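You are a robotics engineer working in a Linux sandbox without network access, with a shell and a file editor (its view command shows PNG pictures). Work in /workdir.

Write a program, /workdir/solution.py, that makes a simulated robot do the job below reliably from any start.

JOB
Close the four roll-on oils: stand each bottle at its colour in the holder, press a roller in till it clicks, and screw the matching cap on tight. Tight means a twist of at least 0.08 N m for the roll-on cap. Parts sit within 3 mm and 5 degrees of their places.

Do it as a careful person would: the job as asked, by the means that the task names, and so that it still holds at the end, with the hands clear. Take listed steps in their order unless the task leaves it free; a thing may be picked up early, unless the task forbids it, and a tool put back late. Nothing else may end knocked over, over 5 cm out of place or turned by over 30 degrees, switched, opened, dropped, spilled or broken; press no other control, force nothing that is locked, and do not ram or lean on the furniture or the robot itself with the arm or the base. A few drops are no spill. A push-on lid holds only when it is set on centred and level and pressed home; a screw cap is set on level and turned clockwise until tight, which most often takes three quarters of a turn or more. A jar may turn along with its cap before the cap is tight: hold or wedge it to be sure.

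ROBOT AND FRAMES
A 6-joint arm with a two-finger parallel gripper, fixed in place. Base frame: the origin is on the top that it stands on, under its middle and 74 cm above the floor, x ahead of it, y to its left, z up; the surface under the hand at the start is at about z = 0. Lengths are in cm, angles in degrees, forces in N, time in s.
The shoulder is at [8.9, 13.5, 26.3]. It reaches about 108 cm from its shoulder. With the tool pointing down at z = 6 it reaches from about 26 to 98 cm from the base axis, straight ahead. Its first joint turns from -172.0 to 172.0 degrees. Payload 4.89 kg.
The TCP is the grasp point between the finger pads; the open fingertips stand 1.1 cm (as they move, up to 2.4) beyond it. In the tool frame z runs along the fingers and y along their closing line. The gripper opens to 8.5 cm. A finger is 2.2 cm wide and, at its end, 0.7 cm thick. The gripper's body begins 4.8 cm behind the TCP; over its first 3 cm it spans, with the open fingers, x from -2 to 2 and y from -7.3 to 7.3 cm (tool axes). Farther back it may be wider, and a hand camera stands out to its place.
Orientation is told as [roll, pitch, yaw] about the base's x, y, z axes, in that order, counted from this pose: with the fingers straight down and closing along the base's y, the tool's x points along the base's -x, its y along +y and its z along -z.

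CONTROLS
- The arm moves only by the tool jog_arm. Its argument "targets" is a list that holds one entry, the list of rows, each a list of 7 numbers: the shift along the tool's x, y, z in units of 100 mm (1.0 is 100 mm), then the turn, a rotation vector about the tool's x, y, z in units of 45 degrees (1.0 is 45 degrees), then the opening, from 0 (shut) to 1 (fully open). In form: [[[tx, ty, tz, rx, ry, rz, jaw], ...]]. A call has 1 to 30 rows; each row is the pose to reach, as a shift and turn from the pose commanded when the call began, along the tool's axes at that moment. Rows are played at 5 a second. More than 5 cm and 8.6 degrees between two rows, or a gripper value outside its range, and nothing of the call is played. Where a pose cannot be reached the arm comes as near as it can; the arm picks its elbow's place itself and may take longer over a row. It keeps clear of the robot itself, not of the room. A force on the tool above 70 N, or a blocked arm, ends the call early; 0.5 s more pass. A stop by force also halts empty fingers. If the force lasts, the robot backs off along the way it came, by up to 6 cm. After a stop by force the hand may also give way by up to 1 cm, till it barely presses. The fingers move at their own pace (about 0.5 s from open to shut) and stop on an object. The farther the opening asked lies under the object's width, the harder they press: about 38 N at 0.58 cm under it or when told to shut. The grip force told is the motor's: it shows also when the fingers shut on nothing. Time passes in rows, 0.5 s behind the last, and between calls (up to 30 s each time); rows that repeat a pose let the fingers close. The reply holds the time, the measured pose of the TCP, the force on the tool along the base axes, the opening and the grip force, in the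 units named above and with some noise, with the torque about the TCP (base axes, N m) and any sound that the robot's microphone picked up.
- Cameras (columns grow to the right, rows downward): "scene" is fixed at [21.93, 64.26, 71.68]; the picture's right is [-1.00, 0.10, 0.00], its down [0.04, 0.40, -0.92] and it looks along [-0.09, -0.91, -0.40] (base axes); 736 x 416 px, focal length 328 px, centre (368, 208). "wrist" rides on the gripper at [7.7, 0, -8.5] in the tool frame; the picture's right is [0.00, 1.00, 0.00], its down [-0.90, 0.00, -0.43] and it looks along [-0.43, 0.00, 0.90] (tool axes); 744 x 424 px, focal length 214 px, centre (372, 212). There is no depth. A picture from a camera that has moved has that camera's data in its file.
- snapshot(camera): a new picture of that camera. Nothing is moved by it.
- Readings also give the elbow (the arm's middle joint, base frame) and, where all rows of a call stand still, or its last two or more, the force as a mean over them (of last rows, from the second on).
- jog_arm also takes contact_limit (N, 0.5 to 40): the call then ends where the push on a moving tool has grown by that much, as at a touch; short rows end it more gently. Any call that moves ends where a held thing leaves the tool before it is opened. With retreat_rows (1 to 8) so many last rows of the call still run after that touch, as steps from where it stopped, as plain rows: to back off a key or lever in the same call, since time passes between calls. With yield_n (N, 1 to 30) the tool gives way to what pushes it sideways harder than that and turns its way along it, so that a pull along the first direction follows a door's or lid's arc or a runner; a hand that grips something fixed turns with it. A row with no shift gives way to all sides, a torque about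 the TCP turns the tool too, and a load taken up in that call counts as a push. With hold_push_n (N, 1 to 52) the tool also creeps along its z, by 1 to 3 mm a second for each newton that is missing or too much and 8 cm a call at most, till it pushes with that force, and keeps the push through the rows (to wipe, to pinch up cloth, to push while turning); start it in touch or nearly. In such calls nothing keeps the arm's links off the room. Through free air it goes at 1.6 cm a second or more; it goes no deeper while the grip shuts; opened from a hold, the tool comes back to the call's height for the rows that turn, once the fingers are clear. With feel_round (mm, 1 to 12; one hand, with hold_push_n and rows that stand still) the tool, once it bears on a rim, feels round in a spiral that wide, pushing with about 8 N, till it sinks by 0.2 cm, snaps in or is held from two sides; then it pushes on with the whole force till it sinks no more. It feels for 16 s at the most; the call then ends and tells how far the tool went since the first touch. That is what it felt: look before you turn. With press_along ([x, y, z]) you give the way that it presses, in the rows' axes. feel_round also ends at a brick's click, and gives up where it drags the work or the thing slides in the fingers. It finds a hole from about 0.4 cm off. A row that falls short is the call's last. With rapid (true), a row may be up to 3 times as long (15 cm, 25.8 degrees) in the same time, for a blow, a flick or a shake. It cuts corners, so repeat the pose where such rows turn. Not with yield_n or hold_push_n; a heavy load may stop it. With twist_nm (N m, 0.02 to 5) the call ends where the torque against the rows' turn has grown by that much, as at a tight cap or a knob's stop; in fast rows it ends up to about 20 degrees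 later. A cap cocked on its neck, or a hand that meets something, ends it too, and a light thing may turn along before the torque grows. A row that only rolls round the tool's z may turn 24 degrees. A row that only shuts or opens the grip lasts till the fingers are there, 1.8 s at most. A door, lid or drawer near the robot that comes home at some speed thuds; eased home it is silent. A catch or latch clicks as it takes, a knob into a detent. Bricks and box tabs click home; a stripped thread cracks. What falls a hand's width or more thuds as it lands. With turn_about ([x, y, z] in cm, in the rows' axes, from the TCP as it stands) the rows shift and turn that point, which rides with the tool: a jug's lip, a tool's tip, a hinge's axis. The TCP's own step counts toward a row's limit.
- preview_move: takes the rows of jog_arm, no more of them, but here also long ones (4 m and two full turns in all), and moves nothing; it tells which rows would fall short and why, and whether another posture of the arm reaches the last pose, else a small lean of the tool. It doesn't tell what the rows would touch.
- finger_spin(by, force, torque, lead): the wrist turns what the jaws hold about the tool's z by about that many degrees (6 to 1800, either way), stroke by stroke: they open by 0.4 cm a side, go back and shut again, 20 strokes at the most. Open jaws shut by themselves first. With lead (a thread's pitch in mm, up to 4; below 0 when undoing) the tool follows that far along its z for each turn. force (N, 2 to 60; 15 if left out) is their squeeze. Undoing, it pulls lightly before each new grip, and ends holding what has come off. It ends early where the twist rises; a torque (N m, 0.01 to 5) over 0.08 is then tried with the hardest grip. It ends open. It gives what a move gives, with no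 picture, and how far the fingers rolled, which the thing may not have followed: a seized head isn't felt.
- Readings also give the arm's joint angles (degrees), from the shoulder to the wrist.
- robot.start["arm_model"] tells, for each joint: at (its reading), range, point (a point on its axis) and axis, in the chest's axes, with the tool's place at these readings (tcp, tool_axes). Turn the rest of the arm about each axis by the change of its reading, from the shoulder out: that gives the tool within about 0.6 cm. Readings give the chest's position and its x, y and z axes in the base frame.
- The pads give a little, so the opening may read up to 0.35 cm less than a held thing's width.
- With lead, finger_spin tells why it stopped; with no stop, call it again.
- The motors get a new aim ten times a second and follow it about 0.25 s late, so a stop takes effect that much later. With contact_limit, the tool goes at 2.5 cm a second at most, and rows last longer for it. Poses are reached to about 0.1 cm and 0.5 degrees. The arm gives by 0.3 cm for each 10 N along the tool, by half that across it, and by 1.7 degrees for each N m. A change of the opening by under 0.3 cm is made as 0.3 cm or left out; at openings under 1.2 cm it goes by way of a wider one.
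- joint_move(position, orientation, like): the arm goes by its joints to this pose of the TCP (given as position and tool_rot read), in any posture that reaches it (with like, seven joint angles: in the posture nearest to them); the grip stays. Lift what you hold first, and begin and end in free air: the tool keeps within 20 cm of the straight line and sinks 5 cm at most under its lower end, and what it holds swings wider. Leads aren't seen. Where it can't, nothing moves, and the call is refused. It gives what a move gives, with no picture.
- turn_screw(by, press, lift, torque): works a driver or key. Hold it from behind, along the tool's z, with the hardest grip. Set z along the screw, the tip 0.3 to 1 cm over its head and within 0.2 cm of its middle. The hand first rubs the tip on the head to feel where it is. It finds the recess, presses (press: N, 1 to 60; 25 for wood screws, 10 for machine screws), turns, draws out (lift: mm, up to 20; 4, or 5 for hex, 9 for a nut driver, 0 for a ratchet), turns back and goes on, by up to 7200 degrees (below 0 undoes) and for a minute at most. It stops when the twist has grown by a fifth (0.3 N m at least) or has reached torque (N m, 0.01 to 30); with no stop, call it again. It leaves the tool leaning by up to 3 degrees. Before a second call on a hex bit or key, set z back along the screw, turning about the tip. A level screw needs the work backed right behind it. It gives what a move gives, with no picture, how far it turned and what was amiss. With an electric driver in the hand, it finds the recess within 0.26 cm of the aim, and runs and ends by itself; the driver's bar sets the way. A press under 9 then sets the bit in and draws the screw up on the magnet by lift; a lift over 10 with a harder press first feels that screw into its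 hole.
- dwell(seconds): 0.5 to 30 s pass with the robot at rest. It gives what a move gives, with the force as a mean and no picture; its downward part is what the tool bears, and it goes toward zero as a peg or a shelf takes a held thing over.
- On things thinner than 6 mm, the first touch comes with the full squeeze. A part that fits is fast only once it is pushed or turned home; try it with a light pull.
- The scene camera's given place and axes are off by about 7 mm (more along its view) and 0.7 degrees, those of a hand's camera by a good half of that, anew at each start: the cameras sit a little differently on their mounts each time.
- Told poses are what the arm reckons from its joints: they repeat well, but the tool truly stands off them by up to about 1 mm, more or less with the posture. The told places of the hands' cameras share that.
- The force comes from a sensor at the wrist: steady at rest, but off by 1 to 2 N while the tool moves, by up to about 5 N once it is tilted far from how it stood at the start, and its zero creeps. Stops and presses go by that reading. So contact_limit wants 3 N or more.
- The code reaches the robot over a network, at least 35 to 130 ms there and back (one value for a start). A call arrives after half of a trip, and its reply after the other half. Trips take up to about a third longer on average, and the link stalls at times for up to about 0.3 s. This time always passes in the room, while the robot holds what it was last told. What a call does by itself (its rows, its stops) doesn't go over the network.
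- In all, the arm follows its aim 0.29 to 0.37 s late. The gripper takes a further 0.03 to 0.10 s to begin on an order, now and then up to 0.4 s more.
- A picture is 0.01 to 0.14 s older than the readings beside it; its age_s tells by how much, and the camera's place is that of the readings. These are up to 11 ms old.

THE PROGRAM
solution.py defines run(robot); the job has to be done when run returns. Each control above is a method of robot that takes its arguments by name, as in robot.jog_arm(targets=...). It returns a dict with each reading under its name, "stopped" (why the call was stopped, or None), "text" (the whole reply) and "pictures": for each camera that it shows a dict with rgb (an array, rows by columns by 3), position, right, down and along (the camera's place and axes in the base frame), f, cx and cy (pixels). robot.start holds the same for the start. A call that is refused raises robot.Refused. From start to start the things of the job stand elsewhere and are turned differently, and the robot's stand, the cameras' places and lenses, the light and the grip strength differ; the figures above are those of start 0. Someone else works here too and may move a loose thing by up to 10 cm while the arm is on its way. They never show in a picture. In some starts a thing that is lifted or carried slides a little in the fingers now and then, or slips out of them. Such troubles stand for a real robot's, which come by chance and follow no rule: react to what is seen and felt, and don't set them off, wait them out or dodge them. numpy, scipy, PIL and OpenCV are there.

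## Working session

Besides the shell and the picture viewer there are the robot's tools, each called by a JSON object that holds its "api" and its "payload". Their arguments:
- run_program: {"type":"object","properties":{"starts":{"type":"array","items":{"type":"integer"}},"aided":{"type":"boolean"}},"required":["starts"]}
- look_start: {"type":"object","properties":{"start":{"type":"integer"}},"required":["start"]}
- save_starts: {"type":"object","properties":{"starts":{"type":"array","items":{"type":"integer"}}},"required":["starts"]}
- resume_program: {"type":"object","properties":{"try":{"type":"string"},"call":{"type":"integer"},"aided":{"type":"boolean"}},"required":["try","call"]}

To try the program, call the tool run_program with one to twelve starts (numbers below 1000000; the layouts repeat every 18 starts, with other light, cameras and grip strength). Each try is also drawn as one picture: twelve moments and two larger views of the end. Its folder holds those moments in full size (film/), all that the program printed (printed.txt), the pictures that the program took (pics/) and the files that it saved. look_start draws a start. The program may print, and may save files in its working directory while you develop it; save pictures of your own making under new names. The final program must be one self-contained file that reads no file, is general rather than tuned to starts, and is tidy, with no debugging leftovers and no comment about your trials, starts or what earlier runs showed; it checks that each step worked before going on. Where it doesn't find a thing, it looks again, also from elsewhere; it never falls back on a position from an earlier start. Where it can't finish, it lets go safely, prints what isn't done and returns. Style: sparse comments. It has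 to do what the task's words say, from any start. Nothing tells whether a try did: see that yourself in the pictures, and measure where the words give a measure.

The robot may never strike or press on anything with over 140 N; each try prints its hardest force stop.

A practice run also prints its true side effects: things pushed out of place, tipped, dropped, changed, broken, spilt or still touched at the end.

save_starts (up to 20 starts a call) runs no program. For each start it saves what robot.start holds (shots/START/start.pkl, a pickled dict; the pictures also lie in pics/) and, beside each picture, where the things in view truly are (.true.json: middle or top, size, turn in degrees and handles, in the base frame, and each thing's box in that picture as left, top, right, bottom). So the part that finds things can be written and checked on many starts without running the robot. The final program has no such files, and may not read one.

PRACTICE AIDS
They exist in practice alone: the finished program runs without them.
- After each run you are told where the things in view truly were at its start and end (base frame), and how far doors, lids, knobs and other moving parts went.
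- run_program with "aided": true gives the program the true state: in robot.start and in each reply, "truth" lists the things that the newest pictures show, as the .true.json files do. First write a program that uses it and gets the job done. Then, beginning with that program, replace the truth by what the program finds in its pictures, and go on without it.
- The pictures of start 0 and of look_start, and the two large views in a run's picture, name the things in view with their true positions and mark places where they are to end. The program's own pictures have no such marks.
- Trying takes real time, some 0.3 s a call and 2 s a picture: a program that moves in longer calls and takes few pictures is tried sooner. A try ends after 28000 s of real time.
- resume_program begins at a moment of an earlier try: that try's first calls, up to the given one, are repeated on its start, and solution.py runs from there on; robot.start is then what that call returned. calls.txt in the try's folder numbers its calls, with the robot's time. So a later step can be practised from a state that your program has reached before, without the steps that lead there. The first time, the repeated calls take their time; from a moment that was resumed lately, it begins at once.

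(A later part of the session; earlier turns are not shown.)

```bash
cd /workdir; cat > lib0.py <<'EOF'
import numpy as np, cv2, pickle
from scipy.spatial.transform import Rotation as Rot
R0 = np.diag([-1.0, 1.0, -1.0])
def rot_of(rpy):
    return Rot.from_euler('xyz', rpy, degrees=True).as_matrix() @ R0
def rpy_of(R):
    return Rot.from_matrix(R @ R0).as_euler('xyz', degrees=True)
def down(yaw, tilt=0.0):
    return Rot.from_euler('ZY', [yaw, tilt], degrees=True).as_matrix() @ R0
class Arm:
    def __init__(s, robot):
        s.r = robot; s.last = robot.start
        s.p = np.array(s.last['position'], float); s.R = rot_of(s.last['tool_rot']); s.jaw = 1.0
    def rows(s, p, R, jaw, step=4.5, ang=8.0, n=None):
        d = s.R.T @ (np.array(p, float) - s.p); w = Rot.from_matrix(s.R.T @ R).as_rotvec(degrees=True)
        n = n or max(1, int(np.ceil(max(np.linalg.norm(d) / step, np.linalg.norm(w) / ang))))
        return [[*(d * k / n / 10), *(w * k / n / 45), jaw] for k in range(1, n + 1)]
    def go(s, p=None, R=None, jaw=None, step=4.5, ang=8.0, hold=0, **kw):
        p = s.p if p is None else np.array(p, float); R = s.R if R is None else R; jaw = s.jaw if jaw is None else jaw
        rows = s.rows(p, R, jaw, step, ang)
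        if len(rows) + hold > 30:
            w = Rot.from_matrix(s.R.T @ R).as_rotvec()
            s.go((s.p + p) / 2, s.R @ Rot.from_rotvec(w / 2).as_matrix(), jaw, step, ang, **kw)
            return s.go(p, R, jaw, step, ang, hold, **kw)
        rows += [rows[-1]] * hold
        s.last = s.r.jog_arm(targets=[[[float(v) for v in r] for r in rows]], **kw)
        s.jaw = jaw
        if s.last['stopped']:
            s.p = np.array(s.last['position'], float); s.R = rot_of(s.last['tool_rot'])
        else:
            s.p, s.R = p, R
        return s.last
EOF
cat > exp1.py <<'EOF'
def run(robot):
    a = Arm(robot)
    T = robot.start['truth']
    print(T if isinstance(T, list) else T)
    shots = []
    def snap(cam='wrist'):
        r = robot.snapshot(camera=cam); shots.append(r); print(r['text'])
    r = a.go([50, -20, 25], down(0)); print(r['text'], r.keys(), r['pictures'].keys())
    # card
    r = a.go([50, -30, 24], down(-90, -25)); print(r['text']); snap()
    r = a.go([43, -37, 20], down(-90, -35)); snap()
    r = a.go([57, -37, 20], down(-90, -35)); snap()
    r = a.go([50, -25, 20], down(-90, 0))
    r = a.go([56, -30, 8], down(-90, 0)); snap()
    r = a.go([30, -31, 8], down(-90, 0)); snap()
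    r = a.go([37, -23, 4], down(-90, 0)); snap()
    r = a.go([37, -23, 4], down(-45, 0)); snap()
    r = a.go([49, -19, 5], down(-45, 0)); snap()
    r = a.go([60, -15, 11], down(0, 0)); snap()
    r = a.go([69, -10, 10], down(0, 0)); snap()
    pickle.dump(shots, open('shots.pkl', 'wb'))
EOF
cat lib0.py exp1.py > solution.py
```

```text
(no output)
```

{"api": "run_program", "payload": {"starts": [12], "aided": true}}

```text
start 12: the program ran to its end; ended at 22 s after 22 calls; force stops 0; side effects: none; picture: runs/002_start12/film.png
truly, at the start (base frame, cm): roll-on bottle middle [69.1, -9.5, 3.5], turned -29.0 degrees; roll-on bottle middle [77.6, -33.7, 3.5], turned 19.0 degrees; roll-on bottle middle [77.4, -19.5, 3.5], turned -173.0 degrees; roll-on bottle middle [78.0, -42.4, 3.5], turned -22.0 degrees; roller fitment middle [40.2, -12.0, 0.7], turned 95.0 degrees; roll-on cap middle [48.7, -18.6, 1.2], turned -32.0 degrees; roller fitment middle [35.3, -23.2, 0.7], turned -9.0 degrees; roll-on cap middle [71.7, -21.9, 1.2], turned -124.0 degrees; roller fitment middle [39.1, -23.1, 0.7], turned 15.0 degrees; roll-on cap middle [57.6, -20.7, 1.2], turned -114.0 degrees; roller fitment middle [56.2, -36.4, 0.7], turned 80.0 degrees; roll-on cap middle [62.1, -12.7, 1.2], turned 51.0 degrees; roller block middle [30.5, -32.0, 0.9], turned 180.0 degrees; roll-on leaflet middle [51.2, -52.0, 13.3], turned -178.0 degrees
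truly, at the end (base frame, cm): roll-on bottle middle [69.1, -9.5, 3.5], turned -29.0 degrees; roll-on bottle middle [77.6, -33.7, 3.5], turned 19.0 degrees; roll-on bottle middle [78.0, -42.4, 3.5], turned -22.0 degrees; roller fitment middle [40.2, -12.0, 0.7], turned 95.0 degrees; roll-on cap middle [48.7, -18.6, 1.2], turned -32.0 degrees; roll-on cap middle [71.7, -21.9, 1.2], turned -124.0 degrees; roll-on cap middle [57.6, -20.7, 1.2], turned -114.0 degrees; roller fitment middle [56.2, -36.4, 0.7], turned 80.0 degrees; roll-on cap middle [62.1, -12.7, 1.2], turned 51.0 degrees; roll-on leaflet middle [51.2, -52.0, 13.3], turned -178.0 degrees
{'name': 'roller fitment', 'centre': [40.2, -12.0, 0.7], 'size': [1.6, 1.6, 2.2], 'yaw': 95.0, 'tilt': 97, 'foot_top_z': [-0.4, 1.8]}, {'name': 'roll-on cap', 'centre': [48.7, -18.6, 1.2], 'size': [2.4, 2.4, 3.3], 'yaw': -32.0, 'tilt': 90, 'foot_top_z': [0.0, 2.4]}, {'name': 'roller fitment', 'centre': [35.3, -23.2, 0.7], 'size': [1.6, 1.6, 2.2], 'yaw': -9.0, 'tilt': 97, 'foot_top_z': [-0.4, 1.8]}, {'name': 'roll-on cap', 'centre': [71.7, -21.9, 1.2], 'size': [2.4, 2.4, 3.3], 'yaw': -124.0, 'tilt': 90, 'foot_top_z': [0.0, 2.4]}, {'name': 'roller fitment', 'centre': [39.1, -23.1, 0.7], 'size': [1.6, 1.6, 2.2], 'yaw': 15.0, 'tilt': 97, 'foot_top_z': [-0.4, 1.8]}, {'name': 'roll-on cap', 'centre': [57.6, -20.7, 1.2], 'size': [2.4, 2.4, 3.3], 'yaw': -114.0, 'tilt': 90, 'foot_top_z': [0.0, 2.4]}, {'name': 'roller fitment', 'centre': [56.2, -36.4, 0.7], 'size': [1.6, 1.6, 2.2], 'yaw': 80.0, 'tilt': 97, 'foot_top_z': [-0.4, 1.8]}, {'name': 'roll-on cap', 'centre': [62.1, -12.7, 1.2], 'size': [2.4, 2.4, 3.3], 'yaw': 51.0, 'tilt': 90, 'foot_top_z': [0.0, 2.4]}, {'name': 'roller block', 'centre': [30.5, -32.0, 0.9], 'size': [11.0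, 11.0, 1.8], 'yaw': 180.0, 'tilt': 0, 'foot_top_z': [0.0, 1.8]}, {'name': 'roll-on leaflet', 'centre': [51.2, -52.0, 13.3], 'size': [42.0, 19.3, 26.5], 'yaw': -178.0, 'tilt': 0, 'foot_top_z': [0.0, 26.5]}]
time_s: 2.1
position: [49.99, -19.97, 25.0]
tool_rot: [-0.1, 0.2, 0.0]
ft_force: [-0.8, 0.0, 0.6]
wrist_torque: [-0.01, -0.13, 0.01]
finger_gap: 8.51
finger_force: 0.1
joint angles: [-40.4, 3.4, 0.0, 116.5, 119.8, 90.2, -40.4]
elbow: [8.3, -1.1, 68.71]
joints allow a turn about the tool's z of: [210.0, -130.0]
chest position: [-0.01, 0.01, 26.3]
chest axes: [[1.0, 0.0001, 0.0], [-0.0001, 1.0, 0.0], [0.0, 0.0, 1.0]] dict_keys(['stopped', 'text', 'time_s', 'position', 'tool_rot', 'ft_force', 'wrist_torque', 'finger_gap', 'finger_force', 'joint angles', 'elbow', "joints allow a turn about the tool's z of", 'chest position', 'chest axes', 'truth', 'pictures']) dict_keys([])
time_s: 5.2
position: [50.0, -30.03, 24.03]
tool_rot: [0.0, -24.9, -90.1]
ft_force: [-0.8, 1.0, 0.1]
wrist_torque: [-0.12, -0.09, 0.05]
finger_gap: 8.51
finger_force: 0.1
joint angles: [-40.4, 9.1, 0.0, 120.8, 146.7, 108.8, 46.9]
elbow: [11.6, -3.82, 68.27]
joints allow a turn about the tool's z of: [120.0, -220.0]
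chest position: [-0.01, 0.01, 26.3]
chest axes: [[1.0, 0.0, 0.0], [0.0, 1.0, 0.0], [0.0, 0.0, 1.0]]
taken
taken
taken
taken
taken
taken
taken
taken
taken
taken
```

```bash
cd /workdir; ls -R runs/002_start12 | head -70; cat runs/002_start12/calls.txt | cut -c1-200 | head; python3 -c "
import pickle
s=pickle.load(open('runs/002_start12/shots.pkl','rb'))
print(s[0].keys()); print({k:v for k,v in s[0]['pictures']['wrist'].items() if k!='rgb'})
import cv2,numpy as np
ims=[x['pictures']['wrist']['rgb'][:,:,::-1] for x in s]
cv2.imwrite('tmp/a.png',np.vstack([np.hstack(ims[2*i:2*i+2]) for i in range(2)]))
cv2.imwrite('tmp/b.png',np.vstack([np.hstack(ims[4+2*i:4+2*i+2]) for i in range(3)]))
"
```

```text
runs/002_start12:
calls.txt
film
film.png
pics
printed.txt
shots.pkl
solution.py

runs/002_start12/film:
00_0s.png
01_0s.png
02_5s.png
03_5s.png
04_5s.png
05_12s.png
06_12s.png
07_17s.png
08_17s.png
09_17s.png
10_22s.png
11_22s.png

runs/002_start12/pics:
000_scene.json
000_scene.png
000_wrist.json
000_wrist.png
004_wrist.json
004_wrist.png
006_wrist.json
006_wrist.png
008_wrist.json
008_wrist.png
012_wrist.json
012_wrist.png
014_wrist.json
014_wrist.png
016_wrist.json
016_wrist.png
019_wrist.json
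019_wrist.png
021_wrist.json
021_wrist.png
023_wrist.json
023_wrist.png
025_wrist.json
025_wrist.png
1 2.1 s jog_arm
2 5.2 s jog_arm
3 5.3 s snapshot
4 6.6 s jog_arm
5 6.7 s snapshot
6 8.2 s jog_arm
7 8.3 s snapshot
8 10.0 s jog_arm
9 11.5 s jog_arm
10 11.6 s snapshot
dict_keys(['stopped', 'text', 'taken', 'truth', 'pictures'])
{'position': array([ 49.89, -19.55,  28.37]), 'right': array([ 1.0e+00, -6.0e-04, -2.1e-03]), 'down': array([ 0.0012, -0.6369,  0.7709]), 'along': array([-0.0018, -0.7709, -0.6369]), 'f': 213.7, 'cx': 372.0, 'cy': 212.0, 'age_s': 0.041}
```

View /workdir/tmp/a.png

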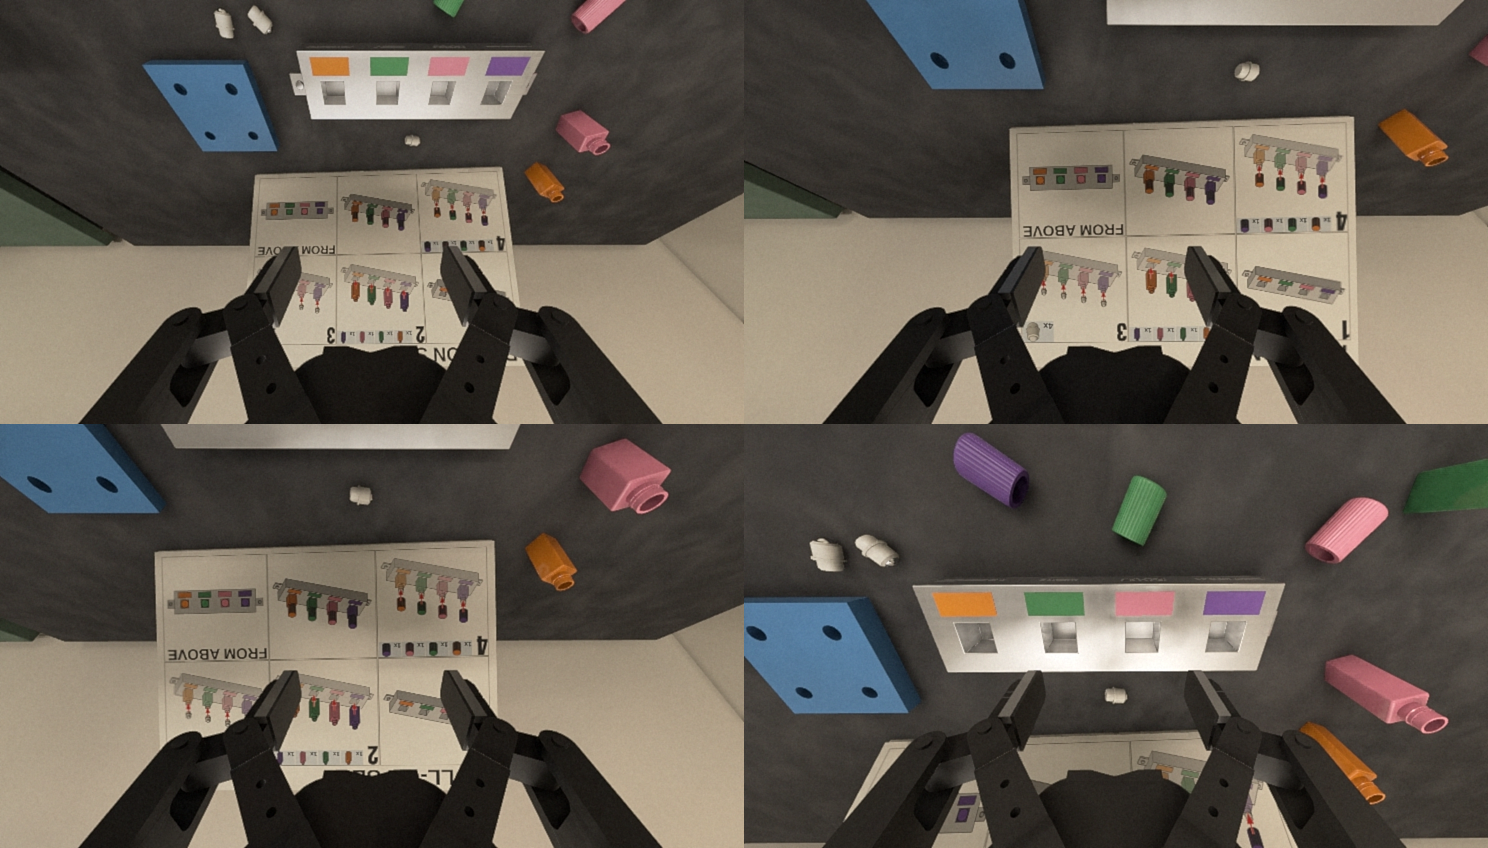

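View /workdir/tmp/b.png

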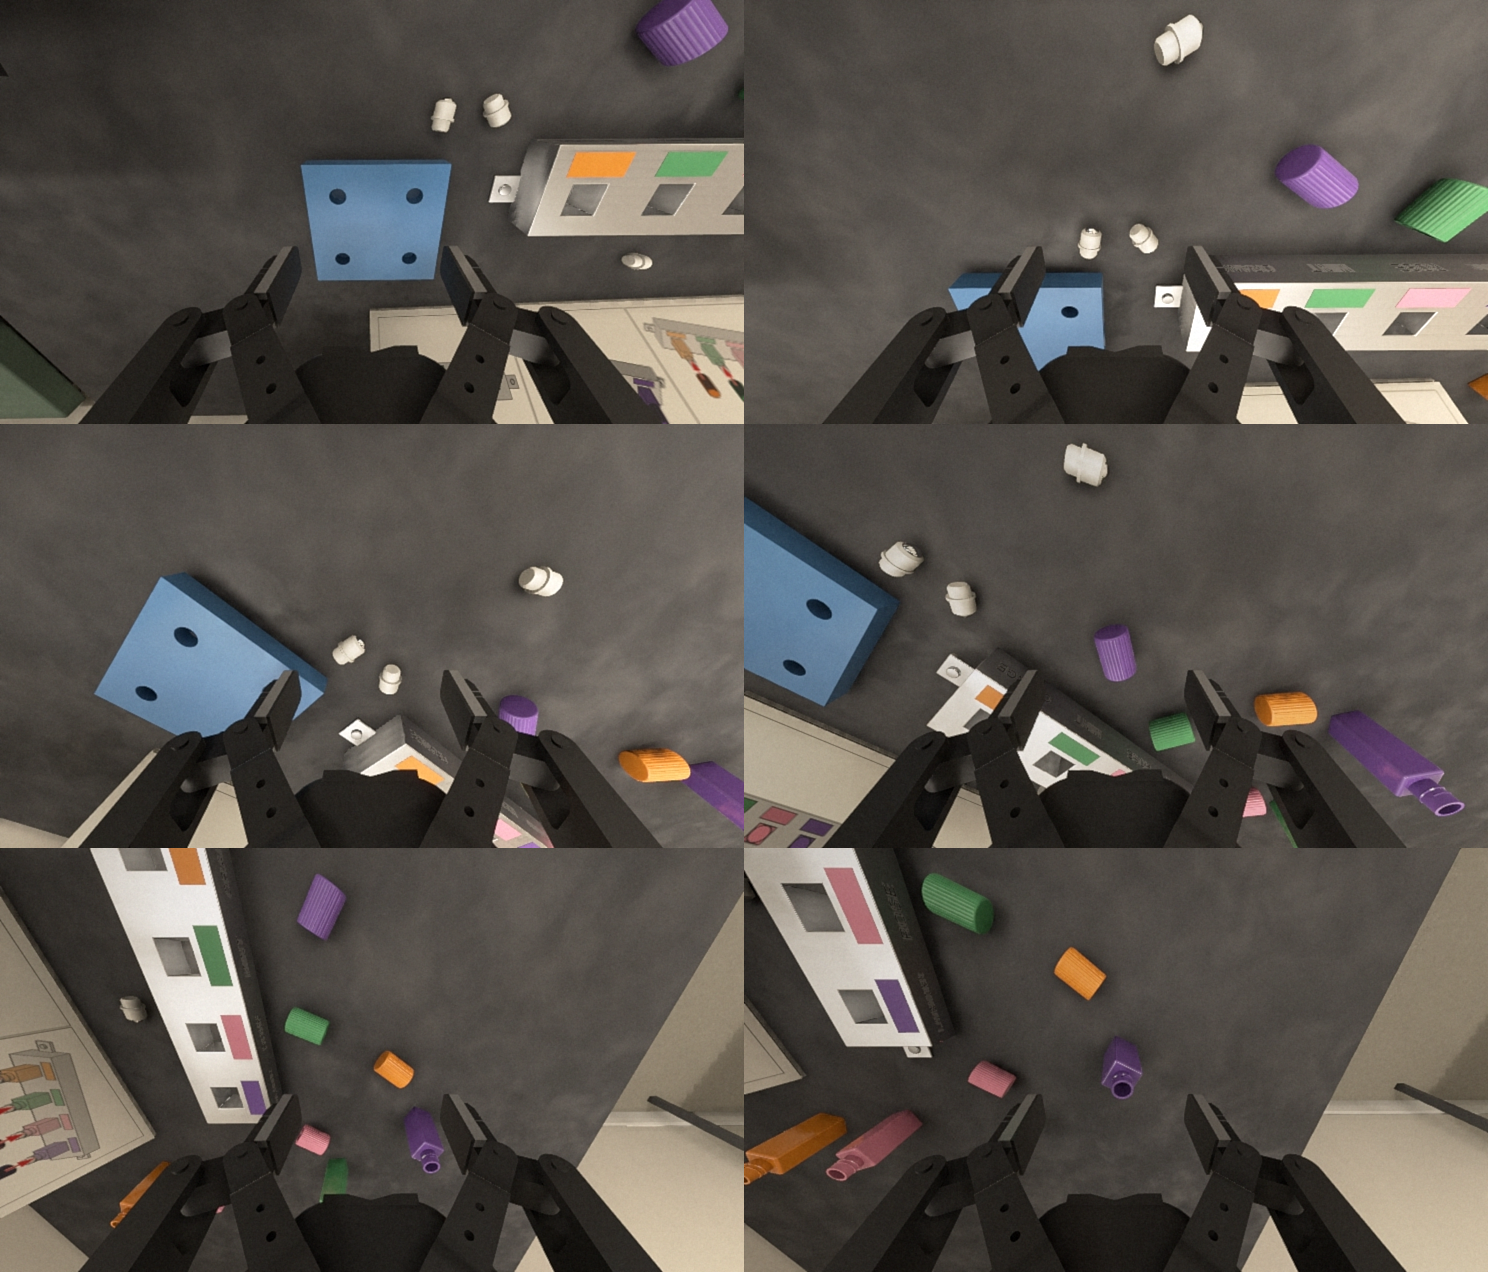

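```bash
cd /workdir; python3 -c "
import pickle
s=pickle.load(open('runs/002_start12/shots.pkl','rb'))
import cv2,numpy as np
ims=[x['pictures']['wrist']['rgb'][:,:,::-1] for x in s]
def crop(i,x,y,r=35,k=5):
    im=cv2.copyMakeBorder(ims[i],60,60,60,60,0)
    return cv2.resize(im[y-r+60:y+r+60,x-r+60:x+r+60],(350,350),interpolation=cv2.INTER_CUBIC)
a=[crop(5,434,40),crop(5,346,242),crop(6,541,157),crop(7,341,41)]
b=[crop(7,157,135),crop(6,349,226),crop(3,132,126),crop(3,246,48,45)]
c=[crop(3,690,295,45),crop(7,694,370,45),crop(4,584,200,45),crop(1,293,330,30)]
cv2.imwrite('tmp/a.png',np.vstack([np.hstack(a),np.hstack(b),np.hstack(c)]))
"
```

```text
(no output)
```

View /workdir/tmp/a.png

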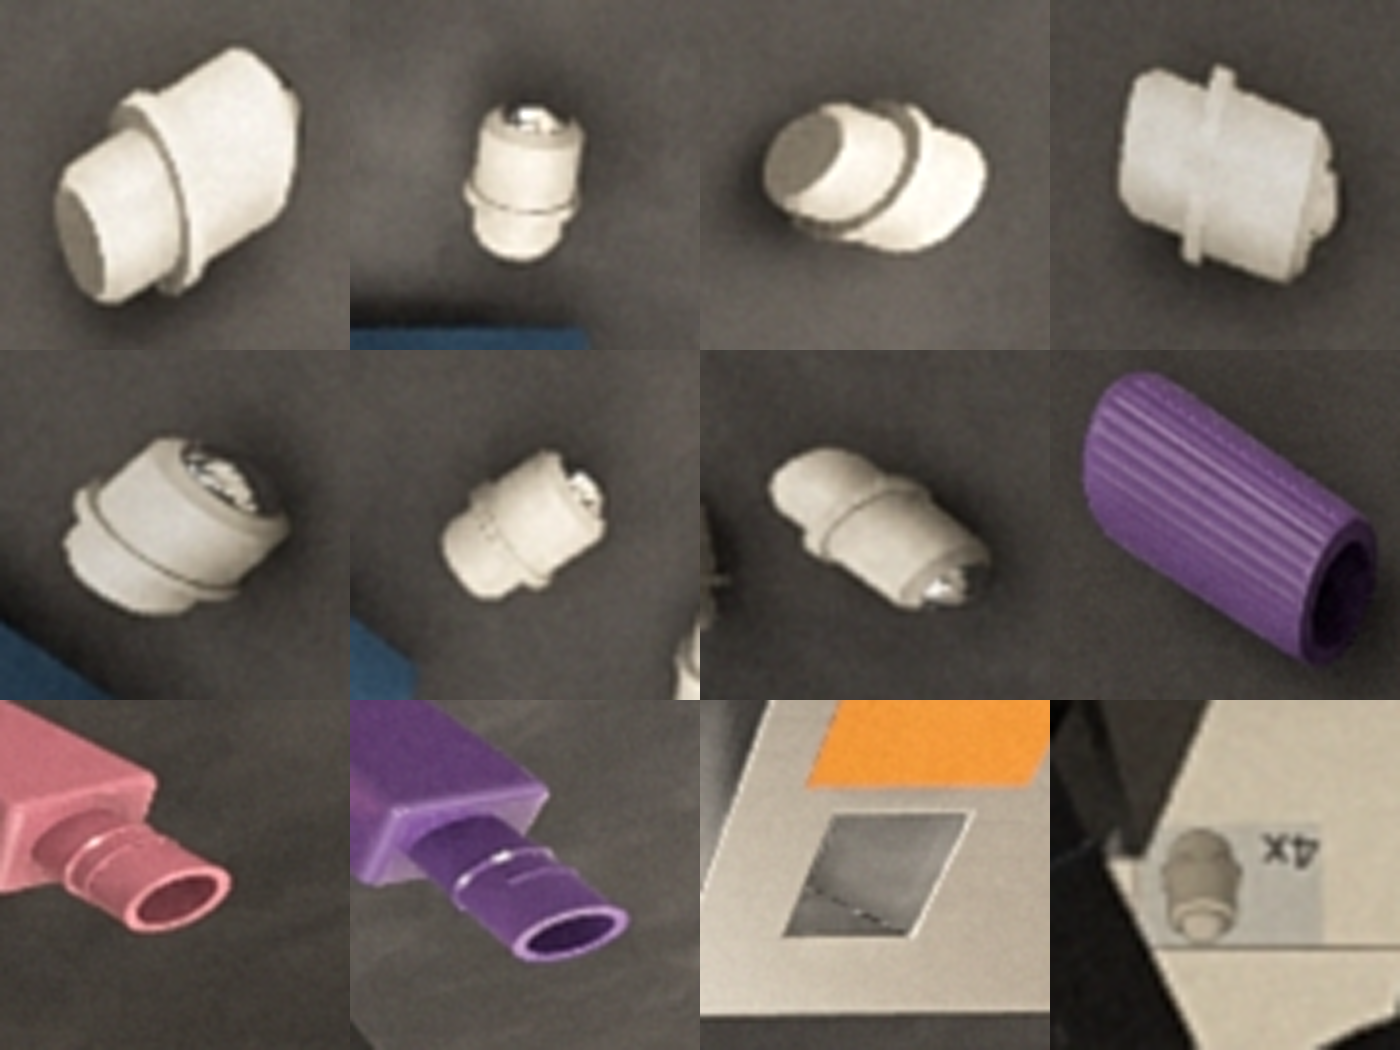

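```bash
cd /workdir; cat > t1.py <<'EOF'
import pickle, cv2, numpy as np, json
import matplotlib
EOF
python3 t1.py; cat > t1.py <<'EOF'
import pickle, cv2, numpy as np, json
S=[0,1,2,3,4,5,6,7,8,10,11,12,13,14,15,16,17]
for s in S:
    d=pickle.load(open(f'shots/{s}/start.pkl','rb'))
    w=d['pictures']['wrist']
    R=np.diag([-1.,1,-1]); off=R.T@(w['position']-np.array(d['position']))
    im=w['rgb'].astype(np.float32)
    T=json.load(open(f'shots/{s}/pics/000_wrist.true.json'))['things']
    out=[]; bg=[]
    for t in T:
        if 'box' not in t or t['name'] not in('roll-on cap','roll-on bottle','roller fitment'): continue
        l,tp,r,b=t['box']
        bg.append(np.median(im[max(tp-12,0):b+12,max(l-12,0):r+12].reshape(-1,3),0))
    bg=np.median(bg,0); g=bg.mean()/bg
    for t in T:
        if 'box' not in t or t['name'] not in('roll-on cap','roll-on bottle','roller fitment'): continue
        l,tp,r,b=t['box']; cx,cy=(l+r)//2,(tp+b)//2
        c=np.median(im[max(cy-2,0):cy+3,cx-2:cx+3].reshape(-1,3),0)*g
        h=cv2.cvtColor((c/255).astype(np.float32)[None,None],cv2.COLOR_RGB2HSV)[0,0]
        out.append((int(h[0]),t['name'][-3:],round(float(h[1]),2),int(h[2]*255)))
    print(s,np.round(off,2),bg,' '.join('%s:%d/%.2f/%d'%(o[1][0],o[0],o[2],o[3]) for o in sorted(out)))
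EOF
python3 t1.py
```

```text
0 [ 7.74 -0.12 -8.38] [78.5 81.5 78.5] e:28/0.04/233 t:29/0.80/188 c:32/0.56/253 c:133/0.40/180 t:133/0.41/143 c:268/0.38/207 t:269/0.47/127 e:300/0.03/257 e:300/0.03/257 e:335/0.01/251 c:340/0.31/243 t:345/0.38/183
1 [ 7.64  0.09 -8.39] [76. 69. 65.] t:32/0.83/175 c:33/0.66/210 e:95/0.05/199 e:99/0.04/211 e:106/0.05/211 t:127/0.46/98 c:134/0.37/155 c:265/0.39/160 t:266/0.46/127 c:343/0.30/202 t:347/0.38/163
2 [ 7.7  -0.09 -8.4 ] [65.  62.5 59.5] c:29/0.64/185 t:32/0.84/168 e:67/0.04/171 e:70/0.05/163 e:89/0.04/190 c:134/0.41/133 t:134/0.48/95 t:269/0.48/105 c:345/0.38/150 t:345/0.38/158
3 [ 7.61  0.09 -8.39] [78. 69. 66.] t:34/0.82/133 c:41/0.53/227 e:107/0.08/161 c:135/0.41/200 t:138/0.49/93 e:162/0.09/236 e:178/0.09/250 c:261/0.40/162 t:264/0.50/78 c:334/0.18/222 t:339/0.33/146
4 [ 7.79  0.04 -8.39] [71.  71.  67.5] t:29/0.85/137 c:31/0.56/226 t:132/0.41/113 c:133/0.34/191 c:267/0.39/175 t:272/0.43/96 c:332/0.21/235 t:354/0.45/131
5 [ 7.77  0.09 -8.39] [81.  81.  78.5] t:30/0.84/189 c:31/0.70/206 e:72/0.05/177 e:100/0.03/232 t:130/0.46/114 c:134/0.33/182 c:264/0.37/177 t:271/0.46/104 c:345/0.30/215 t:348/0.39/186
6 [ 7.82  0.08 -8.35] [80. 74. 70.] c:36/0.49/223 e:69/0.06/185 e:96/0.03/208 c:135/0.36/174 e:188/0.05/237 e:196/0.06/237 c:263/0.39/177 t:269/0.41/121 c:335/0.20/222 t:347/0.37/170
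7 [ 7.8  -0.05 -8.36] [79.5 71.  62.5] t:34/0.82/195 c:36/0.57/212 e:69/0.06/164 t:131/0.44/114 c:132/0.37/171 e:179/0.04/208 c:265/0.41/182 t:266/0.46/143 c:328/0.18/213 t:345/0.36/163
8 [ 7.58 -0.03 -8.42] [66.5 71.5 70. ] e:16/0.03/210 c:30/0.73/214 e:30/0.03/202 t:30/0.84/189 e:72/0.01/215 c:133/0.34/163 t:136/0.48/121 c:267/0.38/169 t:267/0.49/131 e:336/0.01/222 c:337/0.27/232 t:342/0.35/198
10 [ 7.54  0.01 -8.39] [82. 78. 77.] t:30/0.83/130 c:33/0.63/222 e:66/0.04/194 e:105/0.03/231 c:131/0.37/160 e:131/0.03/234 t:131/0.43/99 e:157/0.03/241 t:265/0.50/104 c:267/0.38/168 t:347/0.40/137
11 [ 7.74  0.12 -8.37] [69.  66.5 58.5] t:30/0.86/147 c:32/0.63/218 c:132/0.43/77 t:135/0.47/98 e:237/0.05/231 e:254/0.03/219 t:268/0.49/107 e:275/0.02/201 c:335/0.30/211 t:341/0.39/149
12 [ 7.77 -0.08 -8.39] [68. 67. 58.] t:29/0.80/119 t:135/0.43/92 c:139/0.34/156 e:259/0.07/231 e:262/0.06/227 e:280/0.05/217 e:314/0.05/180 c:334/0.34/213 t:338/0.42/111
13 [ 7.62 -0.09 -8.41] [135.  127.5 121.5] t:32/0.82/216 c:43/0.34/241 t:134/0.45/178 c:135/0.30/230 e:189/0.04/247 e:200/0.08/263 e:207/0.09/266 e:207/0.09/266 c:266/0.35/230 c:269/0.08/251 t:270/0.45/144 t:334/0.23/240
14 [ 7.65 -0.09 -8.41] [74. 70. 64.] c:32/0.71/187 e:108/0.03/171 c:135/0.38/125 t:135/0.45/109 c:262/0.37/152 c:336/0.25/193 t:343/0.34/165
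15 [ 7.79 -0.05 -8.38] [89. 89. 84.] e:30/0.01/210 t:30/0.83/190 c:35/0.48/249 t:132/0.44/154 c:133/0.35/216 e:224/0.03/253 t:267/0.50/134 c:273/0.38/236 c:323/0.15/250 t:341/0.39/177
16 [ 7.62 -0.01 -8.39] [104. 101.  97.] t:30/0.84/221 c:35/0.58/243 e:47/0.06/188 t:133/0.45/134 c:134/0.38/178 e:205/0.05/259 e:207/0.05/260 e:212/0.06/262 c:263/0.36/205 c:325/0.20/246 t:346/0.39/203
17 [ 7.67 -0.1  -8.41] [65. 64. 64.] c:29/0.68/189 t:29/0.78/145 e:52/0.05/186 e:56/0.05/161 e:73/0.04/164 e:75/0.04/182 c:133/0.37/146 t:134/0.47/87 c:265/0.37/141 t:266/0.48/79 c:346/0.32/193 t:347/0.19/174Traceback (most recent call last):
  File "/workdir/t1.py", line 2, in <module>
    import matplotlib
ModuleNotFoundError: No module named 'matplotlib'
```

```bash
cd /workdir; cat > t2.py <<'EOF'
import pickle, cv2, numpy as np
s=pickle.load(open('runs/002_start12/shots.pkl','rb'))
P=[x['pictures']['wrist'] for x in s]
def ortho(p,z,x0,x1,y0,y1,res):
    xs=np.arange(x0,x1,res); ys=np.arange(y1,y0,-res)
    X,Y=np.meshgrid(xs,ys); D=np.stack([X,Y,0*X+z],-1)-p['position']
    d=D@p['along']; u=p['cx']+p['f']*(D@p['right'])/d-0.5; v=p['cy']+p['f']*(D@p['down'])/d-0.5
    return cv2.remap(p['rgb'][:,:,::-1].copy(),u.astype(np.float32),v.astype(np.float32),cv2.INTER_CUBIC)
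ims=[ortho(P[i],3.0,36,68,-36,-24,0.025) for i in (3,8,0)]
for im in ims:
    for k in range(0,1280,40): im[:6,k]=(0,0,255)
    for k in range(0,480,40): im[k,:6]=(0,0,255)
cv2.imwrite('tmp/a.png',np.vstack(ims))
EOF
python3 t2.py
```

```text
(no output)
```

View /workdir/tmp/a.png

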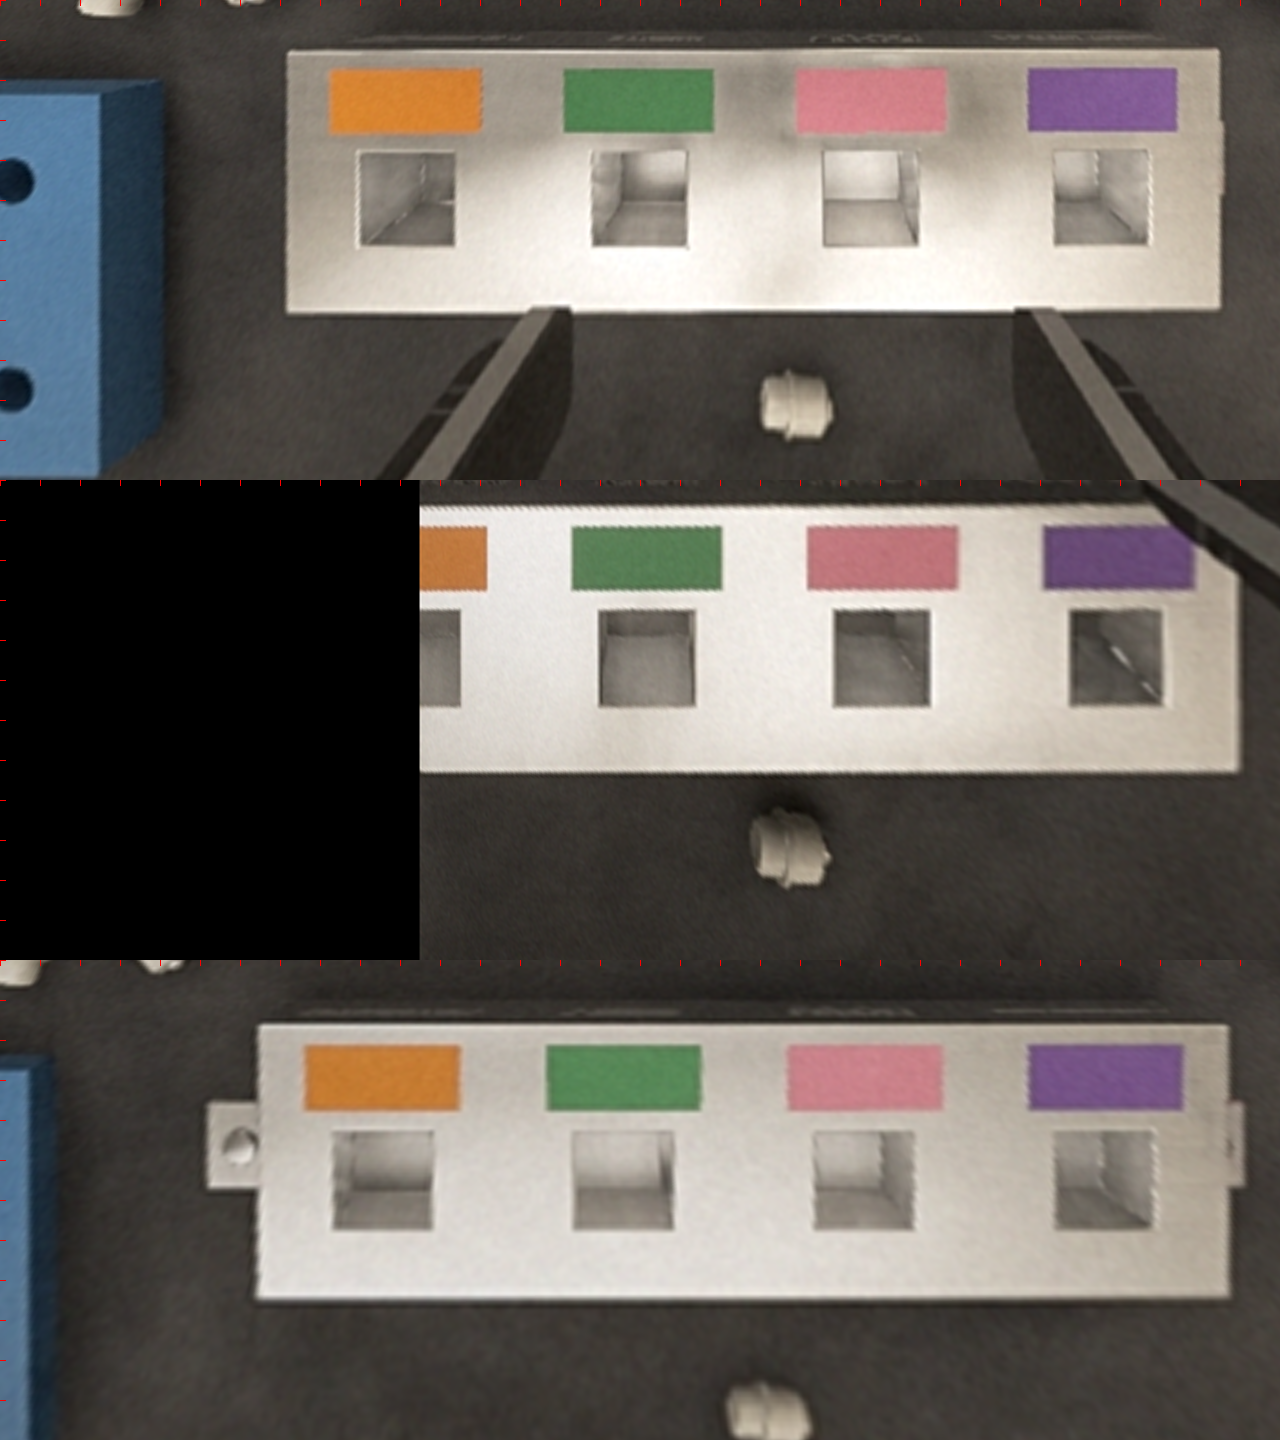

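```bash
cd /workdir; mkdir -p src; cat > src/a_base.py <<'EOF'
"""Close four roll-on oils: bottles into the holder, rollers pressed in, caps screwed on.

Lengths are in cm and angles in degrees, in the base frame unless said otherwise.
"""
import itertools
from dataclasses import dataclass, field, replace

import cv2
import numpy as np
from scipy.optimize import least_squares
from scipy.spatial.transform import Rotation

UP = np.array([0.0, 0.0, 1.0])
TOOL_DOWN = np.diag([-1.0, 1.0, -1.0])

# name: (hue, half the hue range, least saturation)
HUES = {"orange": (33, 20, 0.30), "green": (133, 32, 0.17), "purple": (267, 27, 0.17),
        "pink": (338, 32, 0.11), "blue": (210, 20, 0.30)}
COLOURS = ("orange", "green", "pink", "purple")


def unit(v):
    v = np.asarray(v, float)
    return v / np.linalg.norm(v, axis=-1, keepdims=True)


def wrap(angle, period=360.0):
    return (angle + period / 2) % period - period / 2


def heading(yaw):
    return np.array([np.cos(np.radians(yaw)), np.sin(np.radians(yaw)), 0.0])


def bearing(v):
    return float(np.degrees(np.arctan2(v[1], v[0])))


def at_height(p, z):
    return np.array([p[0], p[1], z], float)


def apart(p, q):
    return float(np.hypot(p[0] - q[0], p[1] - q[1]))


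def turn(vector):
    return Rotation.from_rotvec(vector, degrees=True).as_matrix()


def tool(yaw, lean=0.0):
    """Tool axes. At yaw 0 the camera is on the -x side; a lean above 0 brings it on top."""
    return turn([0, 0, yaw]) @ turn([0, lean, 0]) @ TOOL_DOWN


EOF
cat > src/b_view.py <<'EOF'
# ---------------------------------------------------------------- pictures

class View:
    """A white-balanced picture with its camera. `mount` corrects the told camera pose."""

    def __init__(self, picture, mount, gap=None):
        self.f = float(picture["f"])
        self.centre = np.array([picture["cx"], picture["cy"]]) - 0.5
        self.told_position = np.array(picture["position"], float)
        self.told_axes = np.column_stack([picture[k] for k in ("right", "down", "along")])
        self.gap = gap
        self.set_mount(mount)
        rgb = np.asarray(picture["rgb"], np.float32)[:, :, :3]
        small = cv2.resize(rgb, None, fx=0.25, fy=0.25, interpolation=cv2.INTER_AREA).reshape(-1, 3)
        grey = small.mean(1)
        low, high = np.percentile(grey, [15, 50])
        dark = small[(grey >= low) & (grey <= high)] + 1.0
        cast = np.median(dark / dark.mean(1, keepdims=True), 0)
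        # clipped highlights carry no cast
        fade = np.clip((255.0 - rgb.min(2, keepdims=True)) / 40.0, 0, 1)
        self.rgb = (rgb * (1 + (1 / cast - 1) * fade)).astype(np.float32)
        self.size = np.array(rgb.shape[1::-1])
        self._maps = {}

    def set_mount(self, mount):
        self.position = self.told_position + self.told_axes @ mount[:3]
        self.axes = self.told_axes @ turn(mount[3:])

    def project(self, points):
        local = (np.asarray(points) - self.position) @ self.axes
        return self.centre + self.f * local[..., :2] / np.maximum(local[..., 2:], 0.5)

    def cast(self, pixel, z):
        """Where the pixel's ray meets the height z, or None."""
        ray = self.axes @ np.append((np.asarray(pixel) - self.centre) / self.f, 1.0)
        if ray[2] > -0.2 * np.linalg.norm(ray):
            return None
        return self.position + ray * (z - self.position[2]) / ray[2]

    def shows(self, pixels, margin=2.0):
        """Which pixels are in the picture and clear of the gripper."""
        u, v = pixels[..., 0], pixels[..., 1]
        ok = (u > margin) & (v > margin) & (u < self.size[0] - 1 - margin) & (v < self.size[1] - 1 - margin)
        if self.gap is None:
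            return ok
        side = np.abs(u - self.centre[0])
        inner = self.gap * 8.5 - 14
        tips = 212 + self.gap * 2.5 + 0.5 * np.clip(side - inner - 70, 0, 130)
        return ok & ((v < tips - margin) | ((side < inner - margin) & (v < 325)))

    def map(self, name):
        """Brightness ("white"), or how much of a named colour there is."""
        if name not in self._maps:
            r, g, b = self.rgb.transpose(2, 0, 1)
            if name == "white":
                found = (r + g + b) / 3
            else:
                hue = np.radians(HUES[name][0])
                found = (r - (g + b) / 2) * np.cos(hue) + 0.866 * (g - b) * np.sin(hue)
            self._maps[name] = np.ascontiguousarray(found, np.float32)
        return self._maps[name]

    def mask(self, name):
        if "hsv" not in self._maps:
            self._maps["hsv"] = cv2.cvtColor(cv2.GaussianBlur(self.rgb, (0, 0), 0.8), cv2.COLOR_RGB2HSV)
        if ("mask", name) not in self._maps:
            h, s, v = self._maps["hsv"].transpose(2, 0, 1)
            hue, spread, least = HUES[name]
            found = (np.abs(wrap(h - hue)) < spread) & (s > least) & (s * v > 13)
            self._maps["mask", name] = found.astype(np.uint8)
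        return self._maps["mask", name]

    def blobs(self, mask, z):
        """Middle and area of each patch of the mask, as if it lay at height z."""
        _, _, stats, middles = cv2.connectedComponentsWithStats(mask)
        found = []
        for (*_, count), pixel in zip(stats[1:], middles[1:]):
            point = self.cast(pixel, z) if count >= 8 else None
            if point is not None:
                depth = (point - self.position) @ self.axes[:, 2]
                found.append((point, count * depth ** 3 / self.f ** 2 / (self.position[2] - z)))
        return found


def sample(image, pixels):
    flat = np.asarray(pixels, np.float32).reshape(-1, 1, 2)
    values = [cv2.remap(image, flat[i:i + 30000], None, cv2.INTER_LINEAR, borderMode=cv2.BORDER_REPLICATE)
              for i in range(0, len(flat), 30000)]
    return np.concatenate(values).reshape(pixels.shape[:-1] + image.shape[2:])


def find_edges(image, pixels, normals, reach):
    """Offset along each normal to where the image falls most steeply, and the size of that fall."""
    steps = np.arange(-reach - 2.0, reach + 2.01, 0.5)
    along = normals[:, ::-1] * [1, -1]
    lines = pixels[:, None] + steps[:, None] * normals[:, None]
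    profile = sum(sample(image, lines + k * along[:, None]) for k in (-0.8, 0, 0.8)) / 3
    fall = profile[:, :-4] + profile[:, 1:-3] - profile[:, 3:-1] - profile[:, 4:]
    steps = steps[2:-2]
    best = np.argmax((fall * (1 - 0.25 * (steps / (reach + 1)) ** 2))[:, 1:-1], 1) + 1
    before, peak, after = (fall[np.arange(len(best)), best + k] for k in (-1, 0, 1))
    shift = np.clip(0.5 * (before - after) / np.minimum(before - 2 * peak + after, -1e-6), -1, 1)
    return steps[best] + 0.5 * shift, peak / 2


EOF
cat > src/c_holder.py <<'EOF'
# ---------------------------------------------------------------- the holder

HOLDER_HALF = (12.5, 3.5)
HOLDER_TOP = 2.0
PITCH = 6.2
LABEL_HALF = (2.0, 0.85)
LABEL_OFF = 2.15
POCKET_HALF = 1.3
POCKET_OFF = -0.5
SLOTS = (np.arange(4) - 1.5) * PITCH


@dataclass
class Holder:
    """Its x runs along the row of pockets, its y toward the colour labels."""
    x: float
    y: float
    yaw: float
    colours: tuple

    def place(self, local):
        return np.asarray(local, float) @ turn([0, 0, self.yaw]).T + [self.x, self.y, 0.0]

    def local(self, points):
        return (np.asarray(points, float) - [self.x, self.y, 0.0]) @ turn([0, 0, self.yaw])

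    def pocket(self, colour):
        return self.place([SLOTS[self.colours.index(colour)], POCKET_OFF, 0.0])

    def covers(self, point, margin=0.0):
        return bool(np.all(np.abs(self.local(point)[:2]) < np.add(HOLDER_HALF, margin)))


def rectangle(x, y, half_x, half_y, z, step=0.35):
    """Points on a level rectangle's sides, with their outward directions."""
    points, outward = [], []
    for (nx, ny), half, out in (((1, 0), half_y, half_x), ((0, 1), half_x, half_y)):
        for sign, s in itertools.product((1, -1), np.linspace(0.3 - half, half - 0.3, int(2 * half / step))):
            points.append([x + nx * sign * out + ny * s, y + ny * sign * out + nx * s, z])
            outward.append([nx * sign, ny * sign, 0.0])
    return np.array(points), np.array(outward)


def rate_holder(view, holder):
    """How well a holder with this pose fits the picture, and its colours in order."""
    spots = [[(s + d, LABEL_OFF, HOLDER_TOP) for d in (-1.2, 0, 1.2)] for s in SLOTS]
    labels = view.project(holder.place(spots))
    if not view.shows(labels).all():
        return 0.0, None
    amounts = {c: sample(view.mask(c).astype(np.float32), labels).mean(1) for c in COLOURS}
    order = max(itertools.permutations(COLOURS), key=lambda o: sum(amounts[c][i] for i, c in enumerate(o)))
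    top = [(x, y, HOLDER_TOP) for x in (-PITCH, 0, PITCH) for y in (-2.3, -0.5)]
    around = [(x, y, 0.0) for x in (-9, -3, 3, 9) for y in (-7.0, 6.5)]
    light, dark = (sample(view.map("white"), view.project(holder.place(p))) for p in (top, around))
    plate = np.mean(light > 1.3 * np.median(dark))
    return plate * sum(amounts[c][i] for i, c in enumerate(order)) / 4, order


def spot_holder(view):
    """The holder by its row of labels, with its rating."""
    marks = [(c, p) for c in COLOURS for p, area in view.blobs(view.mask(c), HOLDER_TOP) if 2.5 < area < 15]
    best = (0.0, None)
    for (c1, p), (c2, q) in itertools.permutations(marks, 2):
        steps = round(apart(p, q) / PITCH)
        if c1 == c2 or not 2 <= steps <= 3 or abs(apart(p, q) / steps / PITCH - 1) > 0.1:
            continue
        yaw = bearing(q - p)
        for first in range(4 - steps):
            middle = (p + q) / 2 - heading(yaw) * (SLOTS[first] + steps * PITCH / 2) - heading(yaw + 90) * LABEL_OFF
            holder = Holder(middle[0], middle[1], yaw, COLOURS)
            rating, holder.colours = rate_holder(view, holder)
            if rating > best[0]:
                best = (rating, holder)
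    return best


EOF
cat > build.sh <<'EOF'
#!/bin/bash
cd /workdir; cat src/[a-y]_*.py > core.py; cat core.py ${1:-src/z_run.py} > solution.py
EOF
chmod +x build.sh; ./build.sh /dev/null; cat > t3.py <<'EOF'
from core import *
import pickle,time
S=[0,1,2,3,4,5,6,7,8,10,11,12,13,14,15,16,17]
for s in S:
    d=pickle.load(open(f'shots/{s}/start.pkl','rb'))
    o=[]
    for c in('wrist','scene'):
        t=time.time();v=View(d['pictures'][c],np.zeros(6),8.5 if c=='wrist' else None)
        r,h=spot_holder(v)
        o.append('%s %.2f %s %.1fs'%(c,r,None if h is None else (round(float(h.x),1),round(float(h.y),1),round(h.yaw),''.join(c[:2] for c in h.colours)),time.time()-t))
    print(s,*o)
EOF
python3 t3.py
```

```text
0 wrist 1.00 (44.8, -23.6, -1, 'orgrpipu') 0.1s scene 1.00 (46.7, -25.2, 1, 'orgrpipu') 0.1s
1 wrist 1.00 (39.8, -28.8, 0, 'orgrpipu') 0.0s scene 1.00 (41.0, -27.6, 0, 'orgrpipu') 0.0s
2 wrist 1.00 (50.4, -29.3, 0, 'orgrpipu') 0.0s scene 1.00 (50.9, -28.1, 0, 'orgrpipu') 0.0s
3 wrist 0.75 (44.5, -29.6, 0, 'puorgrpi') 0.0s scene 1.00 (50.1, -29.1, -1, 'orgrpipu') 0.0s
4 wrist 0.37 (69.6, -55.6, 110, 'orgrpipu') 0.0s scene 1.00 (44.2, -27.5, 0, 'orgrpipu') 0.0s
5 wrist 1.00 (54.5, -25.1, 0, 'orgrpipu') 0.0s scene 1.00 (55.8, -21.2, 1, 'orgrpipu') 0.0s
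6 wrist 1.00 (54.8, -24.2, 0, 'orgrpipu') 0.0s scene 0.84 (54.3, -24.6, 0, 'orgrpipu') 0.0s
7 wrist 1.00 (49.6, -28.4, 0, 'orgrpipu') 0.0s scene 1.00 (50.7, -26.8, 0, 'orgrpipu') 0.0s
8 wrist 1.00 (49.7, -30.0, 0, 'orgrpipu') 0.0s scene 1.00 (49.8, -29.5, 0, 'orgrpipu') 0.0s
10 wrist 0.00 None 0.0s scene 0.00 None 0.0s
11 wrist 1.00 (54.8, -29.9, 0, 'orgrpipu') 0.0s scene 1.00 (54.5, -28.4, 0, 'orgrpipu') 0.0s
12 wrist 1.00 (55.3, -28.7, 0, 'orgrpipu') 0.0s scene 1.00 (55.3, -29.6, 0, 'orgrpipu') 0.0s
13 wrist 0.50 (20.9, -57.2, -91, 'grorpupi') 0.0s scene 1.00 (19.6, -51.3, -90, 'orgrpipu') 0.0s
14 wrist 0.75 (49.7, -24.7, 0, 'puorgrpi') 0.0s scene 1.00 (55.1, -23.7, 0, 'orgrpipu') 0.0s
15 wrist 1.00 (55.7, -28.9, 0, 'orgrpipu') 0.0s scene 0.96 (54.9, -28.3, -1, 'orgrpipu') 0.0s
16 wrist 1.00 (55.2, -24.5, 0, 'orgrpipu') 0.0s scene 1.00 (56.5, -22.6, 0, 'orgrpipu') 0.0s
17 wrist 1.00 (21.9, -49.7, -89, 'orgrpipu') 0.0s scene 1.00 (21.8, -50.2, -90, 'orgrpipu') 0.0s
```

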